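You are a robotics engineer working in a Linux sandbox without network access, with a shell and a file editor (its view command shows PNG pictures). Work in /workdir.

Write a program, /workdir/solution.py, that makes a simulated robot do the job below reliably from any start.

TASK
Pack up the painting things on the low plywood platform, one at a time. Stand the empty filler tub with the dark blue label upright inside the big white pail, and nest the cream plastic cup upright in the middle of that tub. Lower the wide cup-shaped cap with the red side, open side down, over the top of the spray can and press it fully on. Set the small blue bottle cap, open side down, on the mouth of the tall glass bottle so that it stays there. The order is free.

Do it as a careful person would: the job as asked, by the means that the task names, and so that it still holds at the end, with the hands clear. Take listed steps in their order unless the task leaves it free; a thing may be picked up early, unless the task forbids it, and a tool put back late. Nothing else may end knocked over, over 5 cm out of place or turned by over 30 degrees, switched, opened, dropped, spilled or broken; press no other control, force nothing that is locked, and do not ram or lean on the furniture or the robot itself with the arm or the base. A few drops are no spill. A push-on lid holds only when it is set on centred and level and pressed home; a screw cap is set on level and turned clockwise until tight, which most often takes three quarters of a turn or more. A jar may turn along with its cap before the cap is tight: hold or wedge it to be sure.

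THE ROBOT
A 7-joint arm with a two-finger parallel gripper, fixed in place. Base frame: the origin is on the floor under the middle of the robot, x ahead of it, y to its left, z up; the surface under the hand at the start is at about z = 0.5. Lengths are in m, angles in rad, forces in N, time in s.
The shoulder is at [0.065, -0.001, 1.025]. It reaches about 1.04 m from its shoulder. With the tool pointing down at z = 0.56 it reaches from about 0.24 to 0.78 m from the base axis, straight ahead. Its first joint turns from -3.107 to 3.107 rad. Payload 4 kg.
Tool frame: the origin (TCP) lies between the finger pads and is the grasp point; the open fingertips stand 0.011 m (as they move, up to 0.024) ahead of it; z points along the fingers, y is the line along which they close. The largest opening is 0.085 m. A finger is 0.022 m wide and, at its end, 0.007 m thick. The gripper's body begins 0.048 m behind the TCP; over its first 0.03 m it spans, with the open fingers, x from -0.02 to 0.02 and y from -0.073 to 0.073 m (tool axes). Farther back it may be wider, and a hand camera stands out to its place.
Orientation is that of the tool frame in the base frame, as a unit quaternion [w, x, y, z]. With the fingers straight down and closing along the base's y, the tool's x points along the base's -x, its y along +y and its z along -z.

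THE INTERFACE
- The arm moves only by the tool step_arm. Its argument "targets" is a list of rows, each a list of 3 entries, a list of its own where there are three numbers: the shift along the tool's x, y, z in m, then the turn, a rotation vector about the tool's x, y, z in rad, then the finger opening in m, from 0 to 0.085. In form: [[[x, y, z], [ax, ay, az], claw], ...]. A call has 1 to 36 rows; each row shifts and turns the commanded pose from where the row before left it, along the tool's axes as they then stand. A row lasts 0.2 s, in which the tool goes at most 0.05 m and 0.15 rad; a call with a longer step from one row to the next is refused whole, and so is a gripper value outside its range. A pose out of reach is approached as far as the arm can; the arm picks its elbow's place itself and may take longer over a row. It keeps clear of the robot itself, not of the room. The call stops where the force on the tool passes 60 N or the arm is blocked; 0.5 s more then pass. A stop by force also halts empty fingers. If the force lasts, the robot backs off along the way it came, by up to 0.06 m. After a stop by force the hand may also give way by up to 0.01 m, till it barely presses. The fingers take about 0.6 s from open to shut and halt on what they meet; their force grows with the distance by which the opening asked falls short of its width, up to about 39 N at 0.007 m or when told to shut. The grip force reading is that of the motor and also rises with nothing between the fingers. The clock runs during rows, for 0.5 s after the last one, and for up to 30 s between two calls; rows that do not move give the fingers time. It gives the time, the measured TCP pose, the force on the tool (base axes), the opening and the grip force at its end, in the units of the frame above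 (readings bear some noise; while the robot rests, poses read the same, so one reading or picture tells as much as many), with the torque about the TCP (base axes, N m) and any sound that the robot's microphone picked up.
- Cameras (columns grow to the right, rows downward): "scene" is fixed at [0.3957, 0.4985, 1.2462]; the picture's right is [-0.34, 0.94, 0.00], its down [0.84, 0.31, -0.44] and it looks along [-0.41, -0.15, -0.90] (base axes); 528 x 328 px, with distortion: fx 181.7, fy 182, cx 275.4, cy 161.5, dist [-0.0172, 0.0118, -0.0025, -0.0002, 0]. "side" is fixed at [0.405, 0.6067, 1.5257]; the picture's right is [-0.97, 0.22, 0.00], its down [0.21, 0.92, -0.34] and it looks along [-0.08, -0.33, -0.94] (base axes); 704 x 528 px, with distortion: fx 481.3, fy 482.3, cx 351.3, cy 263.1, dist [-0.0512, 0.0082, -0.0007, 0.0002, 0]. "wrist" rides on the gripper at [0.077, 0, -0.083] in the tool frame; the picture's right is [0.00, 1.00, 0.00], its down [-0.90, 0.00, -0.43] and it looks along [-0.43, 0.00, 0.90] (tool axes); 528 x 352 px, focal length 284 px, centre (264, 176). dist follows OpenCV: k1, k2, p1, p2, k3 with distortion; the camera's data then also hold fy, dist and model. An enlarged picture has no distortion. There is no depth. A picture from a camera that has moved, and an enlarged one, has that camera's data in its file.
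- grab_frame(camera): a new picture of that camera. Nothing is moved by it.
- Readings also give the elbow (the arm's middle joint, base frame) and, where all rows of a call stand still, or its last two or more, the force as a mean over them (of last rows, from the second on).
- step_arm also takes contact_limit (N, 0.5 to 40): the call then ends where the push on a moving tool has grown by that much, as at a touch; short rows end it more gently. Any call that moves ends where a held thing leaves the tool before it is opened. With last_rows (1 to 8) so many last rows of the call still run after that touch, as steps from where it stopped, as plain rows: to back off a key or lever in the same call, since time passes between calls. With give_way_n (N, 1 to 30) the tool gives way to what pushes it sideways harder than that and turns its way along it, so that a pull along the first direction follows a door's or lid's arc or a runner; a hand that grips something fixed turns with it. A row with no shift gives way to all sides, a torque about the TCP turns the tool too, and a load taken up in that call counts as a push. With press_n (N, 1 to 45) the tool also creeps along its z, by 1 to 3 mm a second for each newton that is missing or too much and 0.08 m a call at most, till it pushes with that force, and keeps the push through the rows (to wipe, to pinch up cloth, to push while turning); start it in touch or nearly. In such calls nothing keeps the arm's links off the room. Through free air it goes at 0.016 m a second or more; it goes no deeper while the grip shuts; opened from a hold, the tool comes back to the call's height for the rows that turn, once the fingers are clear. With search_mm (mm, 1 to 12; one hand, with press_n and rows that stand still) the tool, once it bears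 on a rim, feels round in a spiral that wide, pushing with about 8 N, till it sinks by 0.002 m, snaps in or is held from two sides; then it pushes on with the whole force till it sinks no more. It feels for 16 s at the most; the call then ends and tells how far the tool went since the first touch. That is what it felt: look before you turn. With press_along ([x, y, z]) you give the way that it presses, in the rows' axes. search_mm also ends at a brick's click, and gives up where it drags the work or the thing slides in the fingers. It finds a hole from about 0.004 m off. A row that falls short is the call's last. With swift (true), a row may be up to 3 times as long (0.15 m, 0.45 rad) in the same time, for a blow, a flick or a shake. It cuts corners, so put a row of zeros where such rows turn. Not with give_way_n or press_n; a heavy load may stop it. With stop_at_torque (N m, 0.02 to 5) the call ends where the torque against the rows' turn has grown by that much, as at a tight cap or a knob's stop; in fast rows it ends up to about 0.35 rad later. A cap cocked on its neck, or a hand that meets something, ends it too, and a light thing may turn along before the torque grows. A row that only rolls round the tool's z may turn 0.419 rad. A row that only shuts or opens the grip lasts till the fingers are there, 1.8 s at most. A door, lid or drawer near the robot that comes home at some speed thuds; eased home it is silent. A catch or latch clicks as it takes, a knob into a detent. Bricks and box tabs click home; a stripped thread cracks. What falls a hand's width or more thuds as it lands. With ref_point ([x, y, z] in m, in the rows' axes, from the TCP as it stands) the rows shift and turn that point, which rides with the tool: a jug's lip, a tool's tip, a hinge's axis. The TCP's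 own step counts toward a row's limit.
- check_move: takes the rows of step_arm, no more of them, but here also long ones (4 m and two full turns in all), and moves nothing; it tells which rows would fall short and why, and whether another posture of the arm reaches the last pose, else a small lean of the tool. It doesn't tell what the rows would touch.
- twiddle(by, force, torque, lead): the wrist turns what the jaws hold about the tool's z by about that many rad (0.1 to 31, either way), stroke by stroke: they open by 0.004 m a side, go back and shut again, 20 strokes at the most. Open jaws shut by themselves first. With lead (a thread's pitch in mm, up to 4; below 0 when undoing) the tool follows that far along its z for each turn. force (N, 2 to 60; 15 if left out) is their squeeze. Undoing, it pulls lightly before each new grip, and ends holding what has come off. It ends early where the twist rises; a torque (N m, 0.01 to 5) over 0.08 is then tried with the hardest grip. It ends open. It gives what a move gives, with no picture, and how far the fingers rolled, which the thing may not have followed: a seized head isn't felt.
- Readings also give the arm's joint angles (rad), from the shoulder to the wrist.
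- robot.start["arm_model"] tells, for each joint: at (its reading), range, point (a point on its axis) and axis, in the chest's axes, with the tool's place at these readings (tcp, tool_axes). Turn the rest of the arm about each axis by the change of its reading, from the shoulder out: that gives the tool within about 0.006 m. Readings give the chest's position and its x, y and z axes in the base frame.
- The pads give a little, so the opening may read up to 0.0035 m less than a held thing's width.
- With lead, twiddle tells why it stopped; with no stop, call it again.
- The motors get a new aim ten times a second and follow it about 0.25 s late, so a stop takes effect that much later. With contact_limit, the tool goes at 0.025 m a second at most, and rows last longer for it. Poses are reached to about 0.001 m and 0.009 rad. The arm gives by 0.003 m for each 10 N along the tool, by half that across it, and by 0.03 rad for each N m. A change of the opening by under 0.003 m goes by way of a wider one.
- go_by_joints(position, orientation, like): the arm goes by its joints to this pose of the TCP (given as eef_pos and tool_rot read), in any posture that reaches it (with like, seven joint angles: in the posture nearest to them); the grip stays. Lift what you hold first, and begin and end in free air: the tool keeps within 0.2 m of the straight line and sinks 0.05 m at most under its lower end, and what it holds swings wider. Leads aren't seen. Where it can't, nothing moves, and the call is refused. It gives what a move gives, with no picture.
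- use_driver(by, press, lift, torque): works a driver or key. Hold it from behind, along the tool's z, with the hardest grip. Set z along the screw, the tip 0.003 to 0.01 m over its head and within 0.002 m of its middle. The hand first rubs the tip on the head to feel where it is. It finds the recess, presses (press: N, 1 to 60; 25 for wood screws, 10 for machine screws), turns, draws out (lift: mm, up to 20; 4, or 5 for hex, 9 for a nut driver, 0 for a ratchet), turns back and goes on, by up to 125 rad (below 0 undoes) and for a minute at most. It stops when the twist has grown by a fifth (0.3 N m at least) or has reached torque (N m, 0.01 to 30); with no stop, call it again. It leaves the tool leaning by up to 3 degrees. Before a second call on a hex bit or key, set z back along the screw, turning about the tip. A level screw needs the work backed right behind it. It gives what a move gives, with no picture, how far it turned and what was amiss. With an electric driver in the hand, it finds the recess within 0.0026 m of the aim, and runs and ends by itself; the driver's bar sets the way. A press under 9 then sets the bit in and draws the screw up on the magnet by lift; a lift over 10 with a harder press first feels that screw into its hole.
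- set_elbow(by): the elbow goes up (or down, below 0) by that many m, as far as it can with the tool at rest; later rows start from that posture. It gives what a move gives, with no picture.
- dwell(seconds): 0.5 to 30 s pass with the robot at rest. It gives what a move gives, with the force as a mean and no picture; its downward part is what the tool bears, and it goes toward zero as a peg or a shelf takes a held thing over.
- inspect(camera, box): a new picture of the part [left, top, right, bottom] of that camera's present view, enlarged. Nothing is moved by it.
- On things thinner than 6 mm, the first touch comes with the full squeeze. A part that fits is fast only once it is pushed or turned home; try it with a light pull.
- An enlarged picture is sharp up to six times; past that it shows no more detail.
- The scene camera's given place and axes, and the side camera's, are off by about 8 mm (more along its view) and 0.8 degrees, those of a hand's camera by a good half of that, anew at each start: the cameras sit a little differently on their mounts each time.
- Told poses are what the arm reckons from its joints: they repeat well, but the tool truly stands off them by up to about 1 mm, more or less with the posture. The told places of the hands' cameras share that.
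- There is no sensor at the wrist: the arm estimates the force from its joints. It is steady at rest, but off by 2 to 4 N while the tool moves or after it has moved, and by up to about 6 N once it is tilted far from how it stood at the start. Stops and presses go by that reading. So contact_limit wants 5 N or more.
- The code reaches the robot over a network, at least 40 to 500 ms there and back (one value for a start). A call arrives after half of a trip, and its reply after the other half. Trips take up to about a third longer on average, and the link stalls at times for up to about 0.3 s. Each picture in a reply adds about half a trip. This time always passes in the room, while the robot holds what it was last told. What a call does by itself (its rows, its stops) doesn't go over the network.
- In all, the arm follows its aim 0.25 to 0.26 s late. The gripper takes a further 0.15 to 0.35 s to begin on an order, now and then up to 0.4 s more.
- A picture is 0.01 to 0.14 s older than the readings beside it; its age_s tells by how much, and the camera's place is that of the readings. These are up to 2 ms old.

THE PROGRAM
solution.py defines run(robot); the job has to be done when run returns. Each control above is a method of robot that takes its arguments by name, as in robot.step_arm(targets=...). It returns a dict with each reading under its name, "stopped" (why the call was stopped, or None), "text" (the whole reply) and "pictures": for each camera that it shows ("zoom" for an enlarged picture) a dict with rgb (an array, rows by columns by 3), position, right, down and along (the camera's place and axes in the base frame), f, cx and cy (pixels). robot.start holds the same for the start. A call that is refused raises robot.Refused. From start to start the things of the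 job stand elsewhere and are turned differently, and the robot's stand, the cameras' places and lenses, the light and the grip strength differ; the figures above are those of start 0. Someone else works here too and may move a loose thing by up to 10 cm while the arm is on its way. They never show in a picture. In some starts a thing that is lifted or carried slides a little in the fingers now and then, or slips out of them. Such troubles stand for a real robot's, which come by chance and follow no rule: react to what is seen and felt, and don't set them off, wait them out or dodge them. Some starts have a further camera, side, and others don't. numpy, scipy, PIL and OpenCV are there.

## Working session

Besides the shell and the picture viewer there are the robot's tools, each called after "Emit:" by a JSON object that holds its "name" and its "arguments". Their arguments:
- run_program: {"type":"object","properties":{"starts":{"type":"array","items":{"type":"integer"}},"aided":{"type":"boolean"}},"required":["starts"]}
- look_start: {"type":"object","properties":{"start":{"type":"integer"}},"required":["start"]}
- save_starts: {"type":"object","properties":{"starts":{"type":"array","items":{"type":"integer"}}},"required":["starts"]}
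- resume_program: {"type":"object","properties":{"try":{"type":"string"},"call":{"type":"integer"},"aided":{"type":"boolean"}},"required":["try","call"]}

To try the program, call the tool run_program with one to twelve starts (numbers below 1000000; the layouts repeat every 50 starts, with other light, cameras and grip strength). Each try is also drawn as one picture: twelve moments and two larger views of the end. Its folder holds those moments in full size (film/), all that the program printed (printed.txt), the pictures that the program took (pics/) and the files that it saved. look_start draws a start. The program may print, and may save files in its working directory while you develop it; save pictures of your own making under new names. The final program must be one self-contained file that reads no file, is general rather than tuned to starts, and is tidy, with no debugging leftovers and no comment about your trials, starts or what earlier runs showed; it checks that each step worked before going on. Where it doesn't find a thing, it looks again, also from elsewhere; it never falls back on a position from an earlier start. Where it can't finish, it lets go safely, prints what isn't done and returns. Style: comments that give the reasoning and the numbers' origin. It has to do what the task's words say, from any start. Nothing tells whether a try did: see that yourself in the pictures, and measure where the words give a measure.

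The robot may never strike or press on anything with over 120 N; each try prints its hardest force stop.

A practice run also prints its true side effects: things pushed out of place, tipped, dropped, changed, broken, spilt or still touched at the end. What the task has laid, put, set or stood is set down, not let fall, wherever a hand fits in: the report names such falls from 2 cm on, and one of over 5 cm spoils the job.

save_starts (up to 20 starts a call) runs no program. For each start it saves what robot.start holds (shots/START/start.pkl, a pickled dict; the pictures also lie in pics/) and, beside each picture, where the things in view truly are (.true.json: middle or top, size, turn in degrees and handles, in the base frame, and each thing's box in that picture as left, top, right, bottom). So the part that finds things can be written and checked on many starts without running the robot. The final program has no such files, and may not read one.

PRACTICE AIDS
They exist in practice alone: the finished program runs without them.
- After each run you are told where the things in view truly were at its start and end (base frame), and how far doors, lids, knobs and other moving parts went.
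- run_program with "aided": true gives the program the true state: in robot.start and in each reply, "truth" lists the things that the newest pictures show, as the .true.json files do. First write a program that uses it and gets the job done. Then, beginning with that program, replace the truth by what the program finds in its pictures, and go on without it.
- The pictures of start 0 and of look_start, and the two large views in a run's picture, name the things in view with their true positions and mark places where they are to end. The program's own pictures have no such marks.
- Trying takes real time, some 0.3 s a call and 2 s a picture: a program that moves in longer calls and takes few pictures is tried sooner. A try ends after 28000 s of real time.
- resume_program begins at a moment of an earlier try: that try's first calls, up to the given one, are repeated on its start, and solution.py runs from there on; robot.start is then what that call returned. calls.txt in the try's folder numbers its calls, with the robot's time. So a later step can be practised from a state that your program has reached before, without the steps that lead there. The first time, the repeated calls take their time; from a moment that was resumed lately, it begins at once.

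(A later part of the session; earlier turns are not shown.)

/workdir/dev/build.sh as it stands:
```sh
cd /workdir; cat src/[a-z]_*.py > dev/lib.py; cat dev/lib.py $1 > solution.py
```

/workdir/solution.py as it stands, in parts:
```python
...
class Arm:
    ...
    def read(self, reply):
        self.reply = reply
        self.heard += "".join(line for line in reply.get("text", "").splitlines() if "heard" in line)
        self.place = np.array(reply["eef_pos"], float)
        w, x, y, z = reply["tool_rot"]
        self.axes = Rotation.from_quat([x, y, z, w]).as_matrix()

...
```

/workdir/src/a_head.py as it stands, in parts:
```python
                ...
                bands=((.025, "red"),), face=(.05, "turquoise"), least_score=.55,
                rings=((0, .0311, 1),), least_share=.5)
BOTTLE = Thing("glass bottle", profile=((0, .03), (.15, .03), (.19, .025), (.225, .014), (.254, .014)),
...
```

```bash
cd /workdir && cat src/b_view.py src/c_calib.py src/d_find.py
```

```text
# ------------------------------------------------------------------ pictures

class View:
    """A wrist picture with its camera's place, corrected for the mount's error."""

    def __init__(self, picture, mount):
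        self.picture = picture
        self.rgb = np.asarray(picture["rgb"], np.float32)
        self.focal = picture["f"]
        self.centre = np.array([picture["cx"], picture["cy"]]) - 0.5    # OpenCV's pixel grid
        self.remount(mount)

    def remount(self, mount):
        """mount: a shift and a rotation vector, both in the camera's own axes."""
        told = np.c_[self.picture["right"], self.picture["down"], self.picture["along"]]
        self.place = self.picture["position"] + told @ mount[:3]
        self.axes = told @ Rotation.from_rotvec(mount[3:6]).as_matrix()

    def project(self, points):
        local = (points - self.place) @ self.axes
        return self.centre + self.focal * local[..., :2] / np.maximum(local[..., 2:], 1e-3)

    def rays(self, pixels):
        flat = (pixels - self.centre) / self.focal
        return np.concatenate([flat, np.ones_like(flat[..., :1])], -1) @ self.axes.T

    def on_level(self, pixels, z):
        rays = self.rays(pixels)
        return self.place + rays * (z - self.place[2]) / rays[..., 2:]

    def sample(self, image, points):
        """The image's values at a 2-D array of points; 0 outside the picture."""
        pixels = self.project(points).astype(np.float32)
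        return cv2.remap(image, pixels, None, cv2.INTER_LINEAR)

    def colours(self, blur=1.0):
        rgb = cv2.GaussianBlur(self.rgb, (0, 0), blur) + 4      # tames the grain in dark parts
        red, green, blue = np.log(rgb).transpose(2, 0, 1)
        return np.dstack([red - green, green - blue, np.log(rgb.mean(2))])

    def plywood(self):
        """Mask of the plywood. Under any cast it is what is yellower than the room's greys,
        by 0.35 to 0.6 in log G/B; its hues lie along one line from shade to sun."""
        a, b, light = self.colours().transpose(2, 0, 1)
        lit = (light > np.log(35)) & (light < np.log(235))      # neither black nor burnt out
        yellow = lit & (b > np.percentile(b[lit] if lit.any() else b, 20) + .3)
        if yellow.sum() < 2000:
            return np.zeros_like(lit)
        a, b = a - np.median(a[yellow]), b - np.median(b[yellow])
        return lit & (b > -.2) & (b < .33) & (abs(a - .24 * b) < .1)


def edge_image(view, blur):
    """Colour structure tensor, in units of the picture's own grain."""
    rgb = cv2.GaussianBlur(view.rgb, (0, 0), blur)
    gx, gy = cv2.Sobel(rgb, cv2.CV_32F, 1, 0), cv2.Sobel(rgb, cv2.CV_32F, 0, 1)
    tensor = np.dstack([(gx * gx).sum(2), 2 * (gx * gy).sum(2), (gy * gy).sum(2)])
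    return tensor / np.float32(np.median(tensor[..., 0] + tensor[..., 2]) + 0.5)


def edge_strength(view, edges, points, normals):
    """At points: of the edges that lie across the normals in the picture, and of all edges."""
    xx, xy, yy = np.moveaxis(view.sample(edges, points), -1, 0)
    x, y = np.moveaxis(normals, -1, 0)
    return np.maximum(xx * x * x + xy * x * y + yy * y * y, 0) / (x * x + y * y + 1e-9), xx + yy


def level_grid(low, high, step, z):
    x, y = np.meshgrid(np.arange(low[0], high[0], step), np.arange(low[1], high[1], step))
    return np.dstack([x, y, np.full_like(x, z)])


# --------------------------------------------------------------- calibration

def specks(view, z):
    """Pixels of the 50 clearest dark specks in the plywood."""
    wood = cv2.morphologyEx(view.plywood().astype(np.uint8), cv2.MORPH_CLOSE, np.ones((5, 5)))
    wood = cv2.erode(wood, np.ones((9, 9)), borderValue=0)
    spread = view.on_level(np.argwhere(wood)[:, ::-1], z)
    spread = spread[apart(spread, view.place) < 0.8]
    if len(spread) < 1000:
        return np.zeros((0, 2))
    # Seen flat at 1 mm a cell, a speck looks the same from every side.
    grid = level_grid(spread.min(0), spread.max(0), 0.001, z)
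    grey = np.log(view.sample(view.rgb[..., :2].sum(2), grid) + 8)
    dark = cv2.GaussianBlur(grey, (0, 0), 5) - cv2.GaussianBlur(grey, (0, 0), 2.2)
    peaks = (dark == cv2.dilate(dark, np.ones((11, 11)))) & (dark > .015)
    i, j = np.nonzero((peaks & (view.sample(wood, grid) > 0))[1:-1, 1:-1])
    best = np.argsort(-dark[i + 1, j + 1])[:50]
    i, j = i[best] + 1, j[best] + 1
    points = grid[i, j]
    for axis, (before, after) in enumerate(((dark[i, j - 1], dark[i, j + 1]),
                                            (dark[i - 1, j], dark[i + 1, j]))):
        points[:, axis] += 0.0005 * (after - before) / (2 * dark[i, j] - before - after + 1e-9)
    return view.project(points)


def calibrate(views):
    """The mount's error and the platform's height that make all views agree on
    where the specks lie."""
    guess = np.r_[np.zeros(6), 0.5]         # the task gives the surface as about z = 0.5
    seen = [specks(view, guess[6]) for view in views]

    def places(x):
        for view in views:
            view.remount(x)
        return [view.on_level(pixels, x[6])[:, :2] for view, pixels in zip(views, seen)]

    def misfit(x):
        at = places(x)
        return np.concatenate([(at[a][i] - at[b][j]).ravel() for a, b, i, j in pairs]) / 0.0005

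    for stage, gate in enumerate((.004, .003, .0015, .0012)):
        at, pairs = places(guess), []
        for a, b in itertools.combinations(range(len(views)), 2):
            gaps = at[a][:, None] - at[b][None]
            if stage == 0:
                # Uncalibrated views differ by up to 4 cm: take the shift with most votes.
                near = gaps[np.linalg.norm(gaps, axis=2) < .04]
                votes = cKDTree(near).query_ball_point(near, gate, return_length=True)
                if votes.max(initial=0) < 6:
                    continue
                gaps = gaps - near[votes.argmax()]
            pairs.append((a, b, *np.nonzero(np.linalg.norm(gaps, axis=2) < gate)))
        if sum(len(i) for _, _, i, _ in pairs) < 40:     # too few to trust for 7 unknowns
            raise Setback("too few specks on the plywood match")
        guess = least_squares(misfit, guess, x_scale=.005,
                              loss="cauchy" if stage else "soft_l1").x
    places(guess)
    return guess[:6], guess[6]


# ------------------------------------------------- finding things by colour

def platform_outline(views, z):
    """Corners of the rectangle round the largest stretch of plywood."""
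    grid = level_grid((-1.2, -1.2), (1.2, 1.2), 0.005, z)
    wood = np.max([view.sample(view.plywood().astype(np.uint8), grid) for view in views], 0)
    wood = cv2.morphologyEx(wood, cv2.MORPH_OPEN, np.ones((5, 5)))
    count, labels, stats, _ = cv2.connectedComponentsWithStats(wood)
    if count < 2:
        raise Setback("the plywood platform is not in sight")
    cells = grid[labels == 1 + stats[1:, cv2.CC_STAT_AREA].argmax()]
    return cv2.boxPoints(cv2.minAreaRect(cells[:, :2].astype(np.float32)))


def spots_within(corners, z, margin, step):
    """A grid of places at least margin inside the rectangle."""
    a, b = corners[1] - corners[0], corners[3] - corners[0]
    long_a, long_b = np.linalg.norm(a), np.linalg.norm(b)
    grid = level_grid((margin, margin), (long_a - margin, long_b - margin), step, z).reshape(-1, 3)
    grid[:, :2] = corners[0] + grid[:, :2] @ np.array([a / long_a, b / long_b])
    return grid


class Evidence:
    """How much each pixel of a whole picture is like each paint."""

    def __init__(self, view):
        self.view = view
        colours, wood = view.colours(0.7), view.plywood()
        # With next to no plywood in view, its usual colour has to do.
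        colours -= np.median(colours[wood], 0) if wood.sum() > 2000 else np.float32([.33, .63, 4.5])
        self.like = {paint: np.exp(-.5 * (((colours - middle) / spread) ** 2).sum(2)).astype(np.float32)
                     for paint, (middle, spread) in PAINTS.items()}
        self.edges = edge_image(view, 1.5)
        # The open fingers fill the lower corners: below 63 % of the height and
        # outside the middle third. What lies behind them is not known.
        rows, columns = wood.shape
        self.usable = np.ones(wood.shape, np.float32)
        self.usable[int(.63 * rows):] = 0
        self.usable[:, int(.33 * columns):int(.67 * columns)] = 1

    def explain(self, thing, foot):
        """Take a found thing's outline out of the evidence for the others."""
        hull = np.concatenate([foot + z * UP + (r + .003) * circle(24) for z, r in thing.profile])
        pixels = np.clip(self.view.project(hull), -5000, 5000).astype(np.int32)
        cv2.fillConvexPoly(self.usable, cv2.convexHull(pixels), 0)

    def tally(self, thing, feet):
        """For the thing standing at each of feet: likeness and weight summed over
        points on it (row 0), just off its outline (row 1) and on its rim (row 2)."""
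        camera = self.view.place
        toward = (camera - feet) * [1, 1, 0]
        toward /= np.linalg.norm(toward, axis=1, keepdims=True) + 1e-9
        across = np.cross(UP, toward)
        top, top_paint = thing.face
        top_radius, gap = thing.radius(top), 0.007
        sums = np.zeros((3, 2, len(feet)))

        def add(row, paint, height, radius, turns):
            points = (feet + height * UP)[:, None] + radius * (
                np.cos(turns)[:, None] * toward[:, None] + np.sin(turns)[:, None] * across[:, None])
            weight = self.view.sample(self.usable, points)
            if height < top:        # the thing's own top may hide these
                share = (top - height) / (camera[2] - points[..., 2:])
                passing = points + share * (camera - points)
                weight *= apart(passing, feet[:, None]) > top_radius + 0.004
            sums[row, 0] += (weight * self.view.sample(self.like[paint], points)).sum(1)
            sums[row, 1] += weight.sum(1)

        add(0, top_paint, top, top_radius - gap, np.arange(8) * np.pi / 4)
        add(1, top_paint, top, top_radius + gap, np.linspace(.5, 1.5, 5) * np.pi)
        for height, paint in thing.bands:
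            add(0, paint, height, thing.radius(height), np.linspace(-.9, .9, 4))
            add(1, paint, height, thing.radius(height) + gap, np.array([-.5, .5]) * np.pi)
        foot_paint = thing.bands[0][1] if thing.bands else top_paint
        add(1, foot_paint, 0, thing.radius(0) + gap, np.linspace(-.9, .9, 3))
        middles = (feet + top * UP)[:, None]
        rim = middles + top_radius * circle(12)
        outward = self.view.project(rim) - self.view.project(middles)
        along, whole = edge_strength(self.view, self.edges, rim, outward)
        weight = self.view.sample(self.usable, rim)
        sums[2] = (weight * (2 * along - whole) / (whole + 30)).sum(1), weight.sum(1)
        return sums


def score(thing, feet, evidence):
    """High if its paints show where it would stand and not around it, and its rim is an edge."""
    sums = sum(each.tally(thing, feet) for each in evidence)
    # The added weights keep a place that is hardly seen from scoring high.
    on, off, rim = (sums[:, 0] + [[0], [1], [0]]) / (sums[:, 1] + 4)
    return on - off + 0.5 * rim


def find_things(views, things, spots, known):
    """Which of the spots each of the things stands on, given the feet that are known."""
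    evidence = [Evidence(view) for view in views]
    taken, found = dict(known), {}
    for thing, foot in known.items():
        for each in evidence:
            each.explain(thing, foot)
    for thing in things:
        free = np.ones(len(spots), bool)
        for other, foot in taken.items():
            free &= apart(spots, foot) > thing.radius(0) + other.radius(0)
        scores = score(thing, spots[free], evidence)
        if scores.max() > thing.least_score:
            taken[thing] = found[thing] = spots[free][scores.argmax()]
            for each in evidence:
                each.explain(thing, found[thing])
    return found
```

```bash
cd /workdir && cat src/e_fit.py src/f_arm.py src/g_plan.py
```

```text
# ---------------------------------------------- measuring a top by its edges

@dataclass
class Top:
    """A thing's top as measured: its middle, its axis, and the share of its
    outline along which an edge was found."""
    middle: np.ndarray
    axis: np.ndarray
    share: float

    @property
    def tilt(self):
        return np.arccos(min(self.axis[2], 1.0))


class RingFit:
    """Fits a thing's circles to the edges in a picture. A pose is the middle of
    its top and the x and y of a rotation vector."""

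    def __init__(self, view, thing, expected):
        self.view, self.expected = view, expected
        self.pixel = np.linalg.norm(expected[:3] - view.place) / view.focal     # its size there
        self.edges = edge_image(view, max(0.0002 / self.pixel, 1.2))
        depth, radius, upward = np.repeat(thing.rings, 90, axis=0).T[..., None]
        self.spoke = np.tile(np.arange(90), len(thing.rings))
        self.outward = circle(90)[self.spoke]
        self.points = radius * self.outward - depth * UP
        surface = self.turn(expected).apply(upward * UP + (1 - upward) * self.outward)
        sight = view.place - self.outline(expected)
        facing = (surface * sight).sum(1) > 0.1 * np.linalg.norm(sight, axis=1)
        self.spoke, self.outward, self.points = self.spoke[facing], self.outward[facing], self.points[facing]

    @staticmethod
    def turn(pose):
        return Rotation.from_rotvec([pose[3], pose[4], 0])

    def outline(self, pose, shift=0.0):
        return pose[:3] + (self.points + shift) @ self.turn(pose).as_matrix().T

    def normals(self, pose):
        """Across the outline, in the picture."""
        ahead = self.outline(pose, 1e-4 * np.cross(UP, self.outward))
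        along = self.view.project(ahead) - self.view.project(self.outline(pose))
        return np.c_[along[:, 1], -along[:, 0]] / np.linalg.norm(along, axis=1, keepdims=True)

    def search(self, reach, step, heights):
        """The best shift for each height. Heights are tried along the line of sight,
        where they change the size alone. Strong edges count no more than plain ones."""
        sight = self.expected[:3] - self.view.place
        grid = level_grid((-reach, -reach), (reach + step / 2,) * 2, step, 0).reshape(-1, 3)
        edges = edge_image(self.view, max(0.6 * step / self.pixel, 1.2))
        outline, n = self.outline(self.expected), self.normals(self.expected)
        for height in heights:
            shifts = grid + height * sight / sight[2]
            along, whole = edge_strength(self.view, edges, shifts[:, None] + outline, n)
            yield self.expected + np.r_[shifts[((2 * along - whole) / (whole + 8)).mean(1).argmax()], 0, 0]

    def refine(self, pose, free):
        """Draw the circles to the nearest edge on each spoke by changing the free
        parts of the pose. Gives the pose and how well each point fits, from 0 to 1."""
        close = max(0.0003, 1.2 * self.pixel)
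        for window in (0.0012, 0.0006, 0.0005):
            grows = np.linspace(-1, 1, 41) * max(window, 2.5 * self.pixel)
            points, n = self.outline(pose, grows[:, None, None] * self.outward), self.normals(pose)
            along, whole = edge_strength(self.view, self.edges, points, n)
            peak = along.argmax(0), np.arange(len(n))
            good = ((peak[0] > 0) & (peak[0] < len(grows) - 1) & (along[peak] > 6)
                    & (along[peak] > 0.8 * whole[peak]))
            pixels = self.view.project(points[peak])

            def misfit(values):
                pose[free] = values
                gaps = ((self.view.project(self.outline(pose)) - pixels) * n).sum(1) * self.pixel / close
                # A weak pull toward the expected tilt settles what the outline leaves open.
                return np.r_[gaps * good, (pose - self.expected)[3:] / 0.2]

            gaps = misfit(least_squares(misfit, pose[free], loss="cauchy", f_scale=0.5, x_scale=0.001).x)
        # With nothing to fit, the pose runs off, far beyond any search's range.
        strayed = np.any(abs(pose - self.expected) > [0.04, 0.04, 0.025, 0.5, 0.5])
        return pose, (good & ~strayed) * np.maximum(1 - gaps[:-2] ** 2, 0)


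def measure_top(view, thing, middle, reach, rise=0.0, axis=UP):
    """Measure the thing's top, up to reach to the side of middle. With rise, its
    height may be that far off and its tilt is fitted too; without, both are taken
    as known."""
    fit = RingFit(view, thing, np.r_[middle, np.cross(UP, axis)[:2]])
    free = [0, 1, 2, 3, 4] if rise else [0, 1]

    def best(starts):
        return max((fit.refine(start, free) for start in starts), key=lambda result: result[1].sum())

    # A rim's circles lie about 1 mm apart, so one also fits the next one's edge, at a
    # wrong height or shifted by that much. The start that explains most edges wins.
    step = max(min(thing.rings[0][1] / 10, 0.001), reach / 25)
    pose, _ = best(fit.search(reach, step, np.linspace(-rise, rise, 1 + 2 * int(rise / 0.002))))
    pose, fitting = best(pose + np.r_[shift, 0, 0] for shift in (0 * UP, *0.001 * circle(6)))
    return Top(pose[:3], fit.turn(pose).apply(UP), len(set(fit.spoke[fitting > 0])) / 90)

# ------------------------------------------------------------------- the arm

SHOULDER = np.array([0.065, 0.0, 1.025])
CAMERA = np.array([0.077, 0.0, -0.083])         # in the tool frame, as the task gives it
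WRIST = 0.31                                    # its centre behind the TCP, by the arm's model
OPEN = 0.085


def tool_axes(yaw, lean):
    """The tool pointing down with its camera's side toward yaw, then turned about
    the fingers' closing line so that they lean that way."""
    return Rotation.from_euler("ZY", [yaw, -lean]).as_matrix() @ np.diag([1.0, -1.0, -1.0])


def to_polar(place):
    x, y = place[:2] - SHOULDER[:2]
    return np.array([np.hypot(x, y), np.arctan2(y, x), place[2]])


def from_polar(radius, bearing, z):
    return np.array([SHOULDER[0] + radius * np.cos(bearing), SHOULDER[1] + radius * np.sin(bearing), z])


class Arm:
    """Absolute moves on top of step_arm's relative rows, and the wrist camera."""

    def __init__(self, robot):
        self.robot = robot
        self.mount = np.zeros(6)
        self.opening = OPEN
        self.heard = ""             # the sounds since this was last cleared
        self.read(robot.start)
        self.aim_anew()
        # The camera as told, in the tool frame, for aiming enlargements.
        self.lens = self.look()
        self.lens_axes = self.axes.T @ self.lens.axes

    def call(self, control, **arguments):
        try:
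            return getattr(self.robot, control)(**arguments)
        except self.robot.Refused as refusal:
            raise Setback(f"{control} was refused ({refusal})") from refusal

    def read(self, reply):
        self.reply = reply
        self.heard += "".join(line for line in reply.get("text", "").splitlines() if "heard" in line)
        self.place = np.array(reply["eef_pos"], float)
        w, x, y, z = reply["tool_rot"]
        self.axes = Rotation.from_quat([x, y, z, w]).as_matrix()

    def aim_anew(self):
        """Take the measured orientation as the commanded one. The last joint reads
        about yaw less bearing, which tells how often the wrist is wound round."""
        self.aim = self.axes
        wound = to_polar(self.place)[1] + self.reply["joint angles"][6]
        yaw = np.arctan2(self.axes[1, 0], self.axes[0, 0])
        self.yaw = wound + (yaw - wound + np.pi) % (2 * np.pi) - np.pi
        self.lean = np.arcsin(self.axes[2, 0])

    def go(self, place, yaw=None, lean=None, step=0.04, **options):
        """Move on an arc round the shoulder, which keeps clear of the robot, and come
        to rest. Shifts start from the measured place, so errors do not add up.
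        Returns why it was stopped, or None."""
        start = np.r_[to_polar(self.place), self.yaw, self.lean]
        end = np.r_[to_polar(place), self.yaw if yaw is None else yaw,
                    self.lean if lean is None else lean]
        change = end - start
        length = np.linalg.norm(change[:3] * [1, max(start[0], end[0]), 1])
        turn = np.linalg.norm(change[3:])
        count = int(max(length, turn / 3) / step) + 1
        rows, at, axes = [], self.place, self.aim
        for pose in np.linspace(start, end, count + 1)[1:]:
            next_at, next_axes = from_polar(*pose[:3]), tool_axes(*pose[3:])
            rows.append([(axes.T @ (next_at - at)).tolist(),
                         Rotation.from_matrix(axes.T @ next_axes).as_rotvec().tolist(), self.opening])
            at, axes = next_at, next_axes
        rows += self.rest(3)
        for first in range(0, len(rows), 36):
            self.read(self.call("step_arm", targets=rows[first:first + 36], **options))
            if self.reply["stopped"]:
                break
        self.aim, self.yaw, self.lean = axes, end[3], end[4]
        stopped = self.reply["stopped"]
        astray = Rotation.from_matrix(axes @ self.axes.T).magnitude() > 0.03
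        if astray:
            self.aim_anew()
        if not stopped and (astray or np.linalg.norm(self.place - place) > 0.008):
            stopped = "the arm fell short"
        return stopped

    def rest(self, rows):
        return [[[0, 0, 0], [0, 0, 0], self.opening]] * rows

    def move(self, place, yaw=None, lean=None, **options):
        """A move through what should be free air."""
        stopped = self.go(place, yaw, lean, **options)
        if stopped and not self.reply["stopped"]:       # a push before it leaves the aim off
            stopped = self.go(place, yaw, lean, **options)
        if stopped:
            raise Setback(f"a move was cut short ({stopped})")

    def travel(self, place, yaw, lean):
        """A move high over the things. The elbow drifts sideways as the hand turns, which
        uses up the wrist's range and nears the mast on the stand, so it is put back up."""
        self.move(place, yaw, lean)
        wrist = self.place - WRIST * self.axes[:, 2] - SHOULDER
        aside = np.cross(wrist, self.reply["elbow"] - SHOULDER)[2] / np.hypot(*wrist[:2])
        if abs(aside) > 0.06:       # less is under 5 mm of height, which set_elbow leaves
            self.read(self.call("set_elbow", by=0.3))

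    def grip(self, opening):
        self.opening = opening
        self.read(self.call("step_arm", targets=self.rest(4)))
        return self.reply["width"]

    def camera_offset(self, yaw, lean):
        """From the TCP to the calibrated camera."""
        return tool_axes(yaw, lean) @ (CAMERA + self.lens_axes @ self.mount[:3])

    def look(self):
        return View(self.call("grab_frame", camera="wrist")["pictures"]["wrist"], self.mount)

    def look_at(self, point, radius):
        """An enlarged picture of the ball round point."""
        lens, axes = self.lens, self.axes @ self.lens_axes
        lens.picture = dict(position=self.place + self.axes @ CAMERA,
                            right=axes[:, 0], down=axes[:, 1], along=axes[:, 2])
        lens.remount(self.mount)
        pixels = lens.project(point + radius * circle(16))
        size = np.array(lens.rgb.shape[1::-1])
        middle, span = (pixels.max(0) + pixels.min(0)) / 2, np.ptp(pixels, axis=0)
        # The box keeps the picture's shape; past six times there is no more detail.
        span = size * np.clip((span / size).max(), 1 / 6, 1)
        corner = np.clip(middle - span / 2, 0, size - span)
        box = np.r_[corner, corner + span].round().astype(int).tolist()
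        return View(self.call("inspect", camera="wrist", box=box)["pictures"]["zoom"], self.mount)


# ------------------------------------------------- choosing the hand's pose

def fingertip(opening):
    """How far the fingertips stand ahead of the TCP: they swing out as they shut."""
    return np.interp(opening, [0, .03, .05, .07, OPEN], [.024, .024, .022, .017, .011])


def hand_points(opening):
    """Points on the hand's outside, in the tool frame, as the fixed cameras show it."""
    tip, half = fingertip(opening), opening / 2
    links = np.interp(opening, [0, OPEN], [.063, .074])
    boxes = (((-.011, .011), (0, half + .013), (-.015, tip)),       # fingers
             ((-.018, .018), (0, half + .031), (-.048, -.018)),     # knuckles
             ((-.020, .020), (0, links), (-.100, -.045)),           # linkage
             ((-.058, -.03), (0, .018), (-.125, -.080)),            # connector
             ((.065, .100), (0, .016), (-.113, -.075)),             # camera
             ((.035, .065), (0, .009), (-.122, -.098)),             # its bracket
             ((.035, .080), (0, .047), (-.165, -.135)))             # the wrist's own camera
    points = [np.stack(np.meshgrid(np.linspace(*x, 3), np.linspace(-y[1], y[1], 9),
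                                   np.linspace(*z, 3)), -1).reshape(-1, 3) for x, y, z in boxes]
    points += [z * UP + 0.039 * circle(16) for z in np.arange(-.095, -.3, -.03)]    # body, wrist
    return np.concatenate(points)


def clearance(points, feet):
    """Least distance of points from the things at feet. All that lies under a
    thing's outline counts as solid, since the hand comes straight down."""
    least = np.inf
    for thing, foot in feet.items():
        side, height = apart(points, foot)[:, None], points[:, 2:] - foot[2]
        levels = np.r_[np.arange(0, thing.height, 0.015), thing.height]
        least = min(least, np.hypot(np.maximum(side - thing.radius(levels), 0),
                                    np.maximum(height - levels, 0)).min())
    return least


def within_reach(place, yaw, lean):
    """By the arm's model the wrist's centre gets 0.27 to 0.73 from the shoulder; both
    ends are given a margin."""
    wrist = place - WRIST * tool_axes(yaw, lean)[:, 2]
    return 0.30 < np.linalg.norm(wrist - SHOULDER) < 0.716


def best_yaw(target, offset, lean, opening, start_z, obstacles):
    """(cost, yaw) of the best way for the TCP to come down from start_z to
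    target + offset(yaw); (inf, None) if there is none."""
    points, best = hand_points(opening), (np.inf, None)
    nearby = {thing: foot for thing, foot in obstacles.items() if apart(foot, target) < 0.35}
    # The last joint turns 3.05 rad either way from the camera facing outward.
    for turn in sorted(np.linspace(-2.6, 2.6, 27), key=abs):
        yaw, cost = to_polar(target)[1] + turn, 0.1 * abs(turn)
        if cost >= best[0]:
            break
        place = target + offset(yaw)
        if all(within_reach(np.r_[place[:2], z], yaw, lean) for z in (place[2], start_z)):
            room = clearance(place + points @ tool_axes(yaw, lean).T, nearby)
            if room > 0.002:
                # Room counts up to 2.5 cm, and the more the less there is of it.
                best = min(best, (cost + 0.02 / min(room, 0.025) - 0.8, yaw))
    return best
```

```bash
cd /workdir && sed -i 's/rings=((0, .0311, 1),), least_share=.5)/rings=((0, .0311, 1),), least_share=.65)/' src/a_head.py && grep -n "0311" src/a_head.py && sh dev/build.sh && python -c "
import ast;ast.parse(open('solution.py').read())" && wc -l solution.py && awk 'length>115' solution.py | head; grep -n -i -E "truth|open\(|pickle|debug|trial|start [0-9]" solution.py; python -m pyflakes solution.py 2>&1 | head
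```

```text
65:                rings=((0, .0311, 1),), least_share=.65)
1178 solution.py
python3.13: No module named pyflakes
```

Emit:
{"name": "run_program", "arguments": {"starts": [30,31,32,33,34,35,36,37,38,39]}}

```text
start 30: the program ran to its end; ended at 492 s after 221 calls; force stops 0; side effects: none; picture: runs/060_start30/film.png
truly, at the start (base frame, m): screw cap middle [0.43, 0.32, 0.507], turned -45.0 degrees; glass bottle middle [0.447, 0.405, 0.627], turned -43.0 degrees; spray paint can middle [0.342, 0.328, 0.586], turned 130.0 degrees; empty filler tub middle [0.621, 0.195, 0.567], turned 106.0 degrees; white pot top [0.201, 0.442, 0.504], turned -108.0 degrees; plastic cup middle [0.505, 0.111, 0.542], turned 57.0 degrees; white pail middle [0.201, 0.442, 0.6], turned -108.0 degrees; spray can cap middle [0.302, 0.603, 0.525], turned -45.0 degrees
truly, at the end (base frame, m): screw cap middle [0.447, 0.405, 0.751], turned 53.0 degrees; glass bottle middle [0.447, 0.405, 0.627], turned -43.0 degrees; spray paint can middle [0.342, 0.328, 0.586], turned 130.0 degrees; empty filler tub middle [0.2, 0.444, 0.571], turned 168.0 degrees; white pot top [0.201, 0.442, 0.504], turned -108.0 degrees; plastic cup middle [0.199, 0.445, 0.551], turned 117.0 degrees; spray can cap middle [0.342, 0.328, 0.669], turned -52.0 degrees; white pail middle [0.201, 0.442, 0.6], turned -108.0 degrees
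Done: tub to pail.
Done: cup to tub.
Done: bottle cap to glass bottle.
Done: spray can's cap to spray can.

start 31: the program ran to its end; ended at 460 s after 224 calls; force stops 0; side effects: none; picture: runs/060_start31/film.png
truly, at the start (base frame, m): screw cap middle [0.426, 0.324, 0.507], turned -45.0 degrees; glass bottle middle [0.398, 0.545, 0.627], turned 11.0 degrees; spray paint can middle [0.349, 0.196, 0.586], turned 164.0 degrees; empty filler tub middle [0.558, 0.181, 0.567], turned 45.0 degrees; white pot top [0.198, 0.499, 0.504], turned -31.0 degrees; plastic cup middle [0.464, 0.405, 0.542], turned -153.0 degrees
truly, at the end (base frame, m): screw cap middle [0.398, 0.545, 0.751], turned -28.0 degrees; glass bottle middle [0.398, 0.545, 0.627], turned 11.0 degrees; spray paint can middle [0.349, 0.196, 0.586], turned 164.0 degrees; empty filler tub middle [0.196, 0.501, 0.571], turned 107.0 degrees; white pot top [0.198, 0.499, 0.504], turned -31.0 degrees; plastic cup middle [0.196, 0.5, 0.552], turned -124.0 degrees; spray can cap middle [0.348, 0.196, 0.67], turned -102.0 degrees; white pail middle [0.198, 0.499, 0.6], turned -31.0 degrees
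Setback with the tub: the tub is not where it was.
Done: tub to pail.
Done: cup to tub.
Done: bottle cap to glass bottle.
Done: spray can's cap to spray can.

start 32: the program ran to its end; ended at 513 s after 244 calls; force stops 0; side effects: none; picture: runs/060_start32/film.png
truly, at the start (base frame, m): screw cap middle [0.527, 0.294, 0.507], turned -45.0 degrees; glass bottle middle [0.553, 0.458, 0.627], turned -116.0 degrees; spray paint can middle [0.348, 0.362, 0.586], turned -19.0 degrees; empty filler tub middle [0.725, 0.177, 0.567], turned 137.0 degrees; white pot top [0.261, 0.495, 0.504], turned 128.0 degrees; plastic cup middle [0.571, 0.12, 0.542], turned 163.0 degrees
truly, at the end (base frame, m): screw cap middle [0.553, 0.458, 0.751], turned -34.0 degrees; glass bottle middle [0.553, 0.458, 0.627], turned -116.0 degrees; spray paint can middle [0.348, 0.362, 0.586], turned -19.0 degrees; empty filler tub middle [0.26, 0.497, 0.571], turned -166.0 degrees; white pot top [0.261, 0.495, 0.504], turned 128.0 degrees; plastic cup middle [0.261, 0.497, 0.552], turned -140.0 degrees; spray can cap middle [0.348, 0.362, 0.669], turned -30.0 degrees; white pail middle [0.261, 0.495, 0.6], turned 128.0 degrees
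Setback with the tub: the tub is not where it was.
Done: tub to pail.
Done: cup to tub.
Done: bottle cap to glass bottle.
Done: spray can's cap to spray can.

start 33: the program ran to its end; ended at 456 s after 236 calls; force stops 0; side effects: none; picture: runs/060_start33/film.png
truly, at the start (base frame, m): screw cap middle [0.493, 0.257, 0.507], turned -45.0 degrees; glass bottle middle [0.568, 0.231, 0.627], turned -49.0 degrees; spray paint can middle [0.333, 0.247, 0.586], turned 122.0 degrees; empty filler tub middle [0.648, 0.087, 0.567], turned 8.0 degrees; white pot top [0.269, 0.417, 0.504], turned -35.0 degrees; plastic cup middle [0.712, 0.222, 0.542], turned -88.0 degrees
truly, at the end (base frame, m): screw cap middle [0.569, 0.231, 0.751], turned -153.0 degrees; glass bottle middle [0.568, 0.231, 0.627], turned -49.0 degrees; spray paint can middle [0.334, 0.247, 0.586], turned 122.0 degrees; empty filler tub middle [0.269, 0.415, 0.571], turned 60.0 degrees; white pot top [0.269, 0.417, 0.504], turned -35.0 degrees; plastic cup middle [0.271, 0.413, 0.552], turned -43.0 degrees; spray can cap middle [0.334, 0.247, 0.669], turned -16.0 degrees; white pail middle [0.269, 0.417, 0.6], turned -35.0 degrees
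Done: tub to pail.
Done: cup to tub.
Done: bottle cap to glass bottle.
Done: spray can's cap to spray can.

start 34: the program ran to its end; ended at 512 s after 263 calls; force stops 0; side effects: none; picture: runs/060_start34/film.png
truly, at the start (base frame, m): screw cap middle [0.711, 0.11, 0.507], turned -45.0 degrees; glass bottle middle [0.623, 0.209, 0.627], turned -130.0 degrees; spray paint can middle [0.709, 0.261, 0.586], turned -108.0 degrees; empty filler tub middle [0.774, -0.041, 0.567], turned -94.0 degrees; white pot top [0.388, 0.319, 0.504], turned 155.0 degrees; plastic cup middle [0.839, 0.082, 0.542], turned -175.0 degrees; white pail middle [0.388, 0.319, 0.6], turned 155.0 degrees
truly, at the end (base frame, m): screw cap middle [0.623, 0.209, 0.751], turned -34.0 degrees; glass bottle middle [0.623, 0.209, 0.627], turned -130.0 degrees; spray paint can middle [0.709, 0.261, 0.586], turned -108.0 degrees; empty filler tub middle [0.383, 0.315, 0.571], turned -58.0 degrees; white pot top [0.388, 0.32, 0.504], turned 155.0 degrees; plastic cup middle [0.383, 0.314, 0.552], turned -135.0 degrees; spray can cap middle [0.709, 0.261, 0.669], turned -59.0 degrees; white pail middle [0.388, 0.32, 0.6], turned 155.0 degrees
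Setback with the tub: the tub is not where it was.
Done: tub to pail.
Done: cup to tub.
Done: bottle cap to glass bottle.
Done: spray can's cap to spray can.

start 35: the program ran to its end; ended at 474 s after 241 calls; force stops 0; side effects: none; picture: runs/060_start35/film.png
truly, at the start (base frame, m): screw cap middle [0.549, 0.342, 0.507], turned -45.0 degrees; glass bottle middle [0.449, 0.484, 0.627], turned 143.0 degrees; spray paint can middle [0.549, 0.177, 0.586], turned -114.0 degrees; empty filler tub middle [0.774, 0.294, 0.567], turned 135.0 degrees; white pot top [0.271, 0.518, 0.504], turned -79.0 degrees; plastic cup middle [0.67, 0.239, 0.542], turned 131.0 degrees
truly, at the end (base frame, m): screw cap middle [0.449, 0.484, 0.751], turned -21.0 degrees; glass bottle middle [0.449, 0.484, 0.627], turned 143.0 degrees; spray paint can middle [0.551, 0.178, 0.586], turned -114.0 degrees; empty filler tub middle [0.269, 0.516, 0.571], turned 177.0 degrees; white pot top [0.271, 0.518, 0.504], turned -79.0 degrees; plastic cup middle [0.27, 0.516, 0.552], turned 177.0 degrees; spray can cap middle [0.551, 0.178, 0.669], turned -82.0 degrees
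Setback with the tub: the tub is not where it was.
Done: tub to pail.
Done: cup to tub.
Done: bottle cap to glass bottle.
Done: spray can's cap to spray can.

start 36: the program ran to its end; ended at 460 s after 239 calls; force stops 0; side effects: none; picture: runs/060_start36/film.png
truly, at the start (base frame, m): screw cap middle [0.544, 0.276, 0.507], turned -45.0 degrees; glass bottle middle [0.643, 0.322, 0.627], turned 79.0 degrees; spray paint can middle [0.496, 0.224, 0.586], turned 47.0 degrees; empty filler tub middle [0.778, 0.203, 0.567], turned -17.0 degrees; white pot top [0.315, 0.444, 0.504], turned -22.0 degrees; plastic cup middle [0.484, 0.345, 0.542], turned 154.0 degrees
truly, at the end (base frame, m): screw cap middle [0.643, 0.322, 0.751], turned 164.0 degrees; glass bottle middle [0.643, 0.322, 0.627], turned 79.0 degrees; spray paint can middle [0.496, 0.224, 0.586], turned 47.0 degrees; empty filler tub middle [0.315, 0.443, 0.571], turned 35.0 degrees; white pot top [0.315, 0.444, 0.504], turned -22.0 degrees; plastic cup middle [0.313, 0.443, 0.551], turned 163.0 degrees; spray can cap middle [0.496, 0.224, 0.669], turned -33.0 degrees; white pail middle [0.315, 0.444, 0.6], turned -22.0 degrees
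Done: tub to pail.
Done: cup to tub.
Done: bottle cap to glass bottle.
Done: spray can's cap to spray can.

start 37: the program ran to its end; ended at 577 s after 283 calls; force stops 0; side effects: none; picture: runs/060_start37/film.png
truly, at the start (base frame, m): screw cap middle [0.726, 0.094, 0.507], turned -45.0 degrees; glass bottle middle [0.832, 0.164, 0.627], turned 22.0 degrees; spray paint can middle [0.684, 0.016, 0.586], turned -119.0 degrees; empty filler tub middle [0.793, -0.119, 0.567], turned -17.0 degrees; white pot top [0.319, 0.398, 0.504], turned -116.0 degrees; plastic cup middle [0.864, 0.01, 0.542], turned -140.0 degrees
truly, at the end (base frame, m): screw cap middle [0.832, 0.164, 0.751], turned 27.0 degrees; glass bottle middle [0.832, 0.164, 0.627], turned 22.0 degrees; spray paint can middle [0.685, 0.016, 0.586], turned -119.0 degrees; empty filler tub middle [0.319, 0.399, 0.571], turned 45.0 degrees; white pot top [0.32, 0.398, 0.504], turned -116.0 degrees; plastic cup middle [0.319, 0.398, 0.552], turned -84.0 degrees; spray can cap middle [0.685, 0.016, 0.669], turned -79.0 degrees
Setback with the tub: the tub is not where it was.
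Done: tub to pail.
Done: cup to tub.
Done: bottle cap to glass bottle.
Done: spray can's cap to spray can.

start 38: the program ran to its end; ended at 435 s after 238 calls; force stops 0; side effects: none; picture: runs/060_start38/film.png
truly, at the start (base frame, m): screw cap middle [0.496, 0.395, 0.507], turned -45.0 degrees; glass bottle middle [0.447, 0.627, 0.627], turned -14.0 degrees; spray paint can middle [0.305, 0.419, 0.586], turned 120.0 degrees; empty filler tub middle [0.606, 0.482, 0.567], turned 72.0 degrees; white pot top [0.244, 0.581, 0.504], turned 155.0 degrees; plastic cup middle [0.65, 0.169, 0.542], turned 9.0 degrees; white pail middle [0.244, 0.581, 0.6], turned 155.0 degrees
truly, at the end (base frame, m): screw cap middle [0.447, 0.627, 0.751], turned -15.0 degrees; glass bottle middle [0.447, 0.627, 0.627], turned -14.0 degrees; spray paint can middle [0.305, 0.419, 0.586], turned 120.0 degrees; empty filler tub middle [0.246, 0.583, 0.571], turned 92.0 degrees; white pot top [0.244, 0.581, 0.504], turned 155.0 degrees; plastic cup middle [0.248, 0.584, 0.551], turned 66.0 degrees
Setback with the spray can's cap: there is no room for the hand at the spray can's cap.
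Setback with the spray can's cap: there is no room for the hand at the spray can's cap.
Setback with the spray can's cap: there is no room for the hand at the spray can's cap.
Setback with the spray can's cap: there is no room for the hand at the spray can's cap.
Setback with the spray can's cap: there is no room for the hand at the spray can's cap.
Setback with the spray can's cap: there is no room for the hand at the spray can's cap.
Setback with the spray can's cap: there is no room for the hand at the spray can's cap.
Setback with the spray can's cap: there is no room for the hand at the spray can's cap.
Done: tub to pail.
Done: cup to tub.
Done: bottle cap to glass bottle.
NOT done: spray can's cap to spray can.

start 39: the program ran to its end; ended at 452 s after 234 calls; force stops 0; side effects: none; picture: runs/060_start39/film.png
truly, at the start (base frame, m): screw cap middle [0.493, 0.256, 0.507], turned -45.0 degrees; glass bottle middle [0.534, 0.37, 0.627], turned -59.0 degrees; spray paint can middle [0.396, 0.263, 0.586], turned -134.0 degrees; empty filler tub middle [0.673, -0.014, 0.567], turned -26.0 degrees; plastic cup middle [0.782, 0.112, 0.542], turned 135.0 degrees
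truly, at the end (base frame, m): screw cap middle [0.534, 0.37, 0.751], turned 52.0 degrees; glass bottle middle [0.534, 0.37, 0.627], turned -59.0 degrees; spray paint can middle [0.397, 0.263, 0.586], turned -134.0 degrees; empty filler tub middle [0.204, 0.416, 0.571], turned 44.0 degrees; plastic cup middle [0.204, 0.417, 0.552], turned -161.0 degrees; spray can cap middle [0.397, 0.263, 0.669], turned -65.0 degrees; white pail middle [0.203, 0.417, 0.6], turned -64.0 degrees
Done: tub to pail.
Done: cup to tub.
Done: bottle cap to glass bottle.
Done: spray can's cap to spray can.
```

View /workdir/runs/060_start38/film.png

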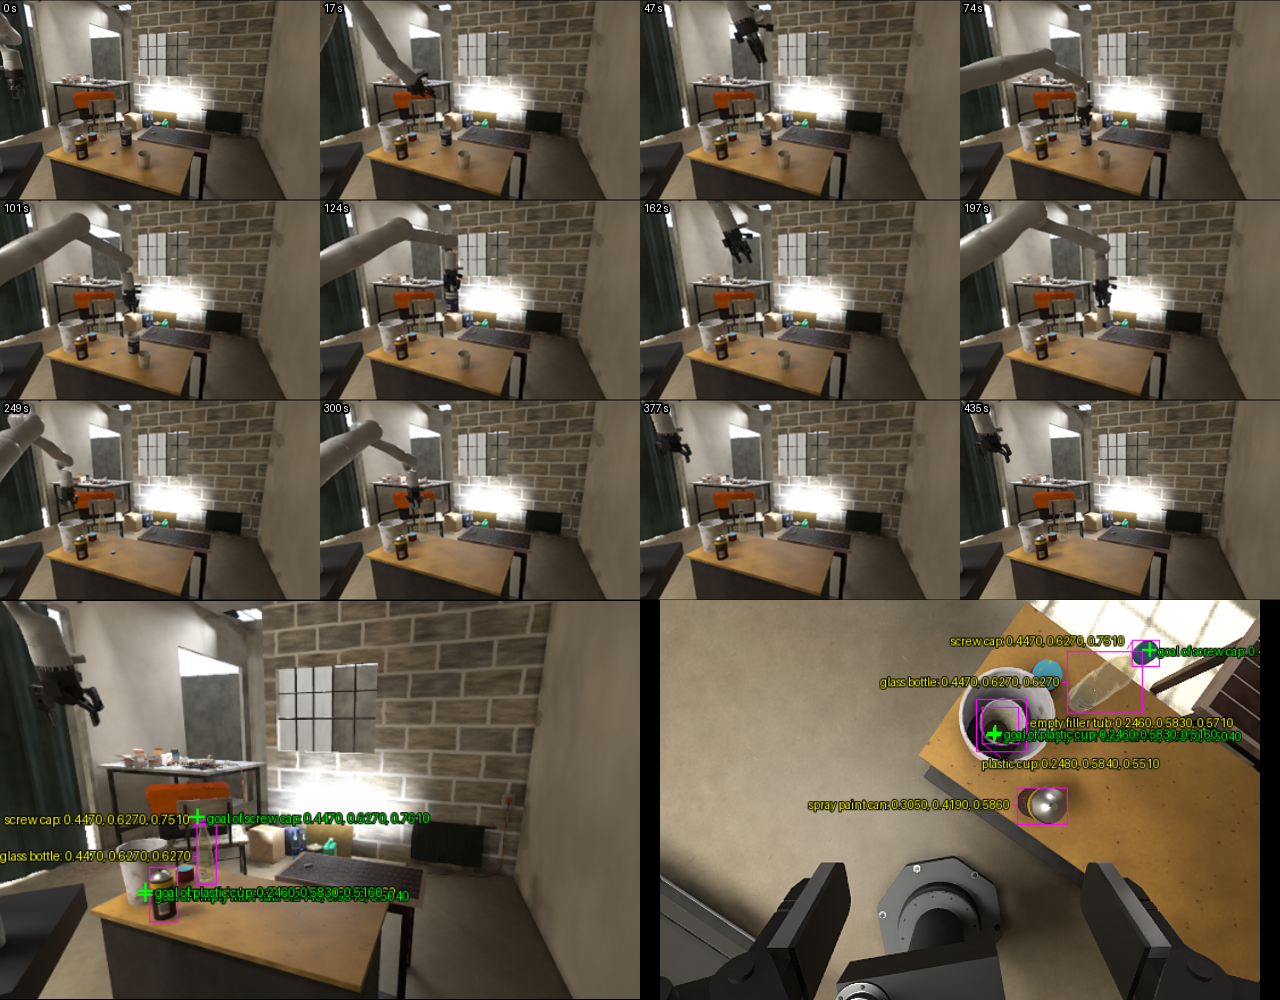

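```bash
cd /workdir && ls runs/060_start38 runs/060_start38/pics | head -120; grep -l "tub is not where" runs/0[45]*/printed.txt; ls -d runs/0[45]*start* | wc -l; cat dev/wrap.py
```

```text
runs/060_start38:
calls.txt
film
film.png
pics
printed.txt
solution.py

runs/060_start38/pics:
000_scene.json
000_scene.png
000_side.json
000_side.png
000_wrist.json
000_wrist.png
001_wrist.json
001_wrist.png
003_wrist.json
003_wrist.png
006_wrist.json
006_wrist.png
008_wrist.json
008_wrist.png
011_wrist.json
011_wrist.png
015_wrist.json
015_wrist.png
019_wrist.json
019_wrist.png
021_wrist.json
021_wrist.png
025_wrist.json
025_wrist.png
029_wrist.json
029_wrist.png
032_wrist.json
032_wrist.png
034_wrist.json
034_wrist.png
037_wrist.json
037_wrist.png
039_wrist.json
039_wrist.png
043_zoom.json
043_zoom.png
047_zoom.json
047_zoom.png
052_zoom.json
052_zoom.png
054_zoom.json
054_zoom.png
059_zoom.json
059_zoom.png
068_zoom.json
068_zoom.png
072_zoom.json
072_zoom.png
077_zoom.json
077_zoom.png
079_zoom.json
079_zoom.png
083_zoom.json
083_zoom.png
085_zoom.json
085_zoom.png
088_zoom.json
088_zoom.png
095_zoom.json
095_zoom.png
097_zoom.json
097_zoom.png
099_wrist.json
099_wrist.png
101_wrist.json
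101_wrist.png
104_wrist.json
104_wrist.png
106_wrist.json
106_wrist.png
110_zoom.json
110_zoom.png
114_zoom.json
114_zoom.png
118_zoom.json
118_zoom.png
120_zoom.json
120_zoom.png
124_zoom.json
124_zoom.png
126_zoom.json
126_zoom.png
129_zoom.json
129_zoom.png
153_zoom.json
153_zoom.png
154_zoom.json
154_zoom.png
156_wrist.json
156_wrist.png
158_wrist.json
158_wrist.png
160_wrist.json
160_wrist.png
162_wrist.json
162_wrist.png
166_zoom.json
166_zoom.png
170_zoom.json
170_zoom.png
174_zoom.json
174_zoom.png
176_zoom.json
176_zoom.png
179_zoom.json
179_zoom.png
182_zoom.json
182_zoom.png
184_zoom.json
184_zoom.png
186_zoom.json
runs/040_start12/printed.txt
runs/040_start17/printed.txt
runs/041_start54/printed.txt
runs/041_start58/printed.txt
runs/041_start70/printed.txt
runs/041_start75/printed.txt
runs/045_start72/printed.txt
runs/054_start57/printed.txt
runs/054_start71/printed.txt
runs/059_start103/printed.txt
runs/059_start106/printed.txt
runs/059_start174/printed.txt
66


# ---- development logging
import pickle, traceback, builtins
_ARM=[]; _LOG=[]; _JOB=[]; _TXT=[]; _SUR=[]
_NM={'pail':'white p','tub':'tub','cup':'plastic cup','spray can':'spray paint can',"spray can's cap":'spray can cap','glass bottle':'glass bottle','bottle cap':'screw cap'}
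def note(*a): _TXT.append(' '.join(str(x) for x in a))
def print(*a): note('!!',*a); builtins.print(*[str(x)[:150] for x in a]) if not str(a[0]).startswith(('  ','Done')) else None
def _true(thing):
    tr=_JOB[0].arm.robot.known; tr=[tr[k] for k in sorted(tr) if _NM[thing.name] in k]
    return tr[0] if tr else None
_mt=measure_top
def measure_top(view,thing,middle,reach,*a,**k):
    t=_mt(view,thing,middle,reach,*a,**k); J=_JOB[0]; arm=J.arm; tr=_true(thing)
    _LOG.append(dict(pic={k:v for k,v in view.picture.items()},mount=arm.mount,name=thing.name,args=(middle.copy(),reach)+a,kw=k,top=(t.middle.copy(),t.axis.copy(),t.share),truth=tr,place=arm.place,axes=arm.axes,level=J.level,held=J.held and J.held.name))
    e=''
    if tr and 'centre' in tr: e='true err %s tilt %s'%(((t.middle-t.axis*thing.height/2-tr['centre'])*1e3).round(1),tr.get('tilt'))
    elif tr: e='true err %s'%((t.middle-tr['top'])[:2]*1e3).round(1)
    note('  #%d %s%s d%s tilt %.1f sh %.2f'%(len(_LOG)-1,thing.name,'*' if a else '',((t.middle-middle)*1e3).round(1),np.degrees(t.tilt),t.share),e,'w',arm.reply['width'],arm.reply['grasp_force'])
    return t
_ft=find_things
def find_things(views,things,spots,known):
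    f=_ft(views,things,spots,known); o=[]
    for t in things:
        tr=_true(t)
        if t not in f: o.append(t.name+' MISSING')
        elif tr:
            e=apart(f[t],np.array(tr.get('centre',tr.get('top'))))
            if e>.008: o.append('%s OFF %.0f'%(t.name,e*1e3))
    _SUR.append(dict(pics=[v.picture for v in views],mount=_JOB[0].arm.mount,things=[t.name for t in things],known={k.name:v for k,v in known.items()},found={k.name:v for k,v in f.items()},truth=dict(_JOB[0].arm.robot.known),corners=_JOB[0].corners,level=_JOB[0].level))
    note('  survey',len(_SUR)-1,o)
    return f
class _Spy:
    def __init__(s,r): s.r=r; s.start=r.start; s.known={}; s.Refused=r.Refused; s.n=0
    def __getattr__(s,n):
        def f(**k):
            d=getattr(s.r,n)(**k); s.n+=1
            for t in d.get('truth') or []:
                o=s.known.get(t['name']); s.known[t['name']]=t; h=_JOB and _JOB[0].held
                if o and 'centre' in t and not (h and _NM[h.name] in t['name']) and apart(t['centre'],o['centre'])>.01: note('  MOVED',t['name'],o['centre'],t['centre'],t['tilt'],'call',s.n)
            h=[l for l in d.get('text','').splitlines() if 'heard' in l or 'leant' in l]
            if any('leant' in l for l in h): builtins.print('LEANT',s.n,h)
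            if 'joint angles' in d and n not in ('inspect','grab_frame'):
                import sys
                fr=sys._getframe(); st=[]
                while fr: st.append(fr.f_code.co_name); fr=fr.f_back
                _ARM.append(dict(n=s.n,call=n,q=d['joint angles'],elbow=d['elbow'],pos=d['eef_pos'],rot=d['tool_rot'],stack=[x for x in st if x not in ('f','g','call','go','move','run','pack')][:3]))
            if d.get('stopped') or h: note('  call',s.n,n,'stopped:',(d.get('stopped') or '')[:60],h,d.get('eef_pos'),d.get('wrist_force'),d.get('width'),'t',d.get('time_s'))
            return d
        return f
def _trace(name):
    f=getattr(Job,name)
    def g(s,*a,**k):
        note('>',name,*[getattr(x,'name',np.round(x,3) if isinstance(x,(float,np.ndarray)) else x) for x in a],'call',s.arm.robot.n,'t',s.arm.reply['time_s'])
        return f(s,*a,**k)
    setattr(Job,name,g)
for _n in ('pick','set_aside','seat','let_go','survey','confirm','press_home'): _trace(_n)
_li=Job.look_into_tub
def _look(s):
    r=_li(s); note('  look_into_tub',r); return r
Job.look_into_tub=_look
_lg=Job.let_go
def _let(s):
    h=s.held; _lg(s); t=_true(h); note('  left',h.name,t and (t.get('centre'),t.get('tilt')))
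Job.let_go=_let
def run(robot):
    J=Job(_Spy(robot)); _JOB.append(J)
    try: J.run()
    except Exception: builtins.print(traceback.format_exc()[-600:]); note(traceback.format_exc())
    note('mount',(J.arm.mount[:3]*1e3).round(1),np.degrees(J.arm.mount[3:]).round(2),'level',round(J.level,4))
    pickle.dump(_ARM,open('arm.pkl','wb')); pickle.dump(_LOG,open('log.pkl','wb')); pickle.dump(_SUR,open('sur.pkl','wb')); open('trace.txt','w').write('\n'.join(_TXT)+'\n')
```

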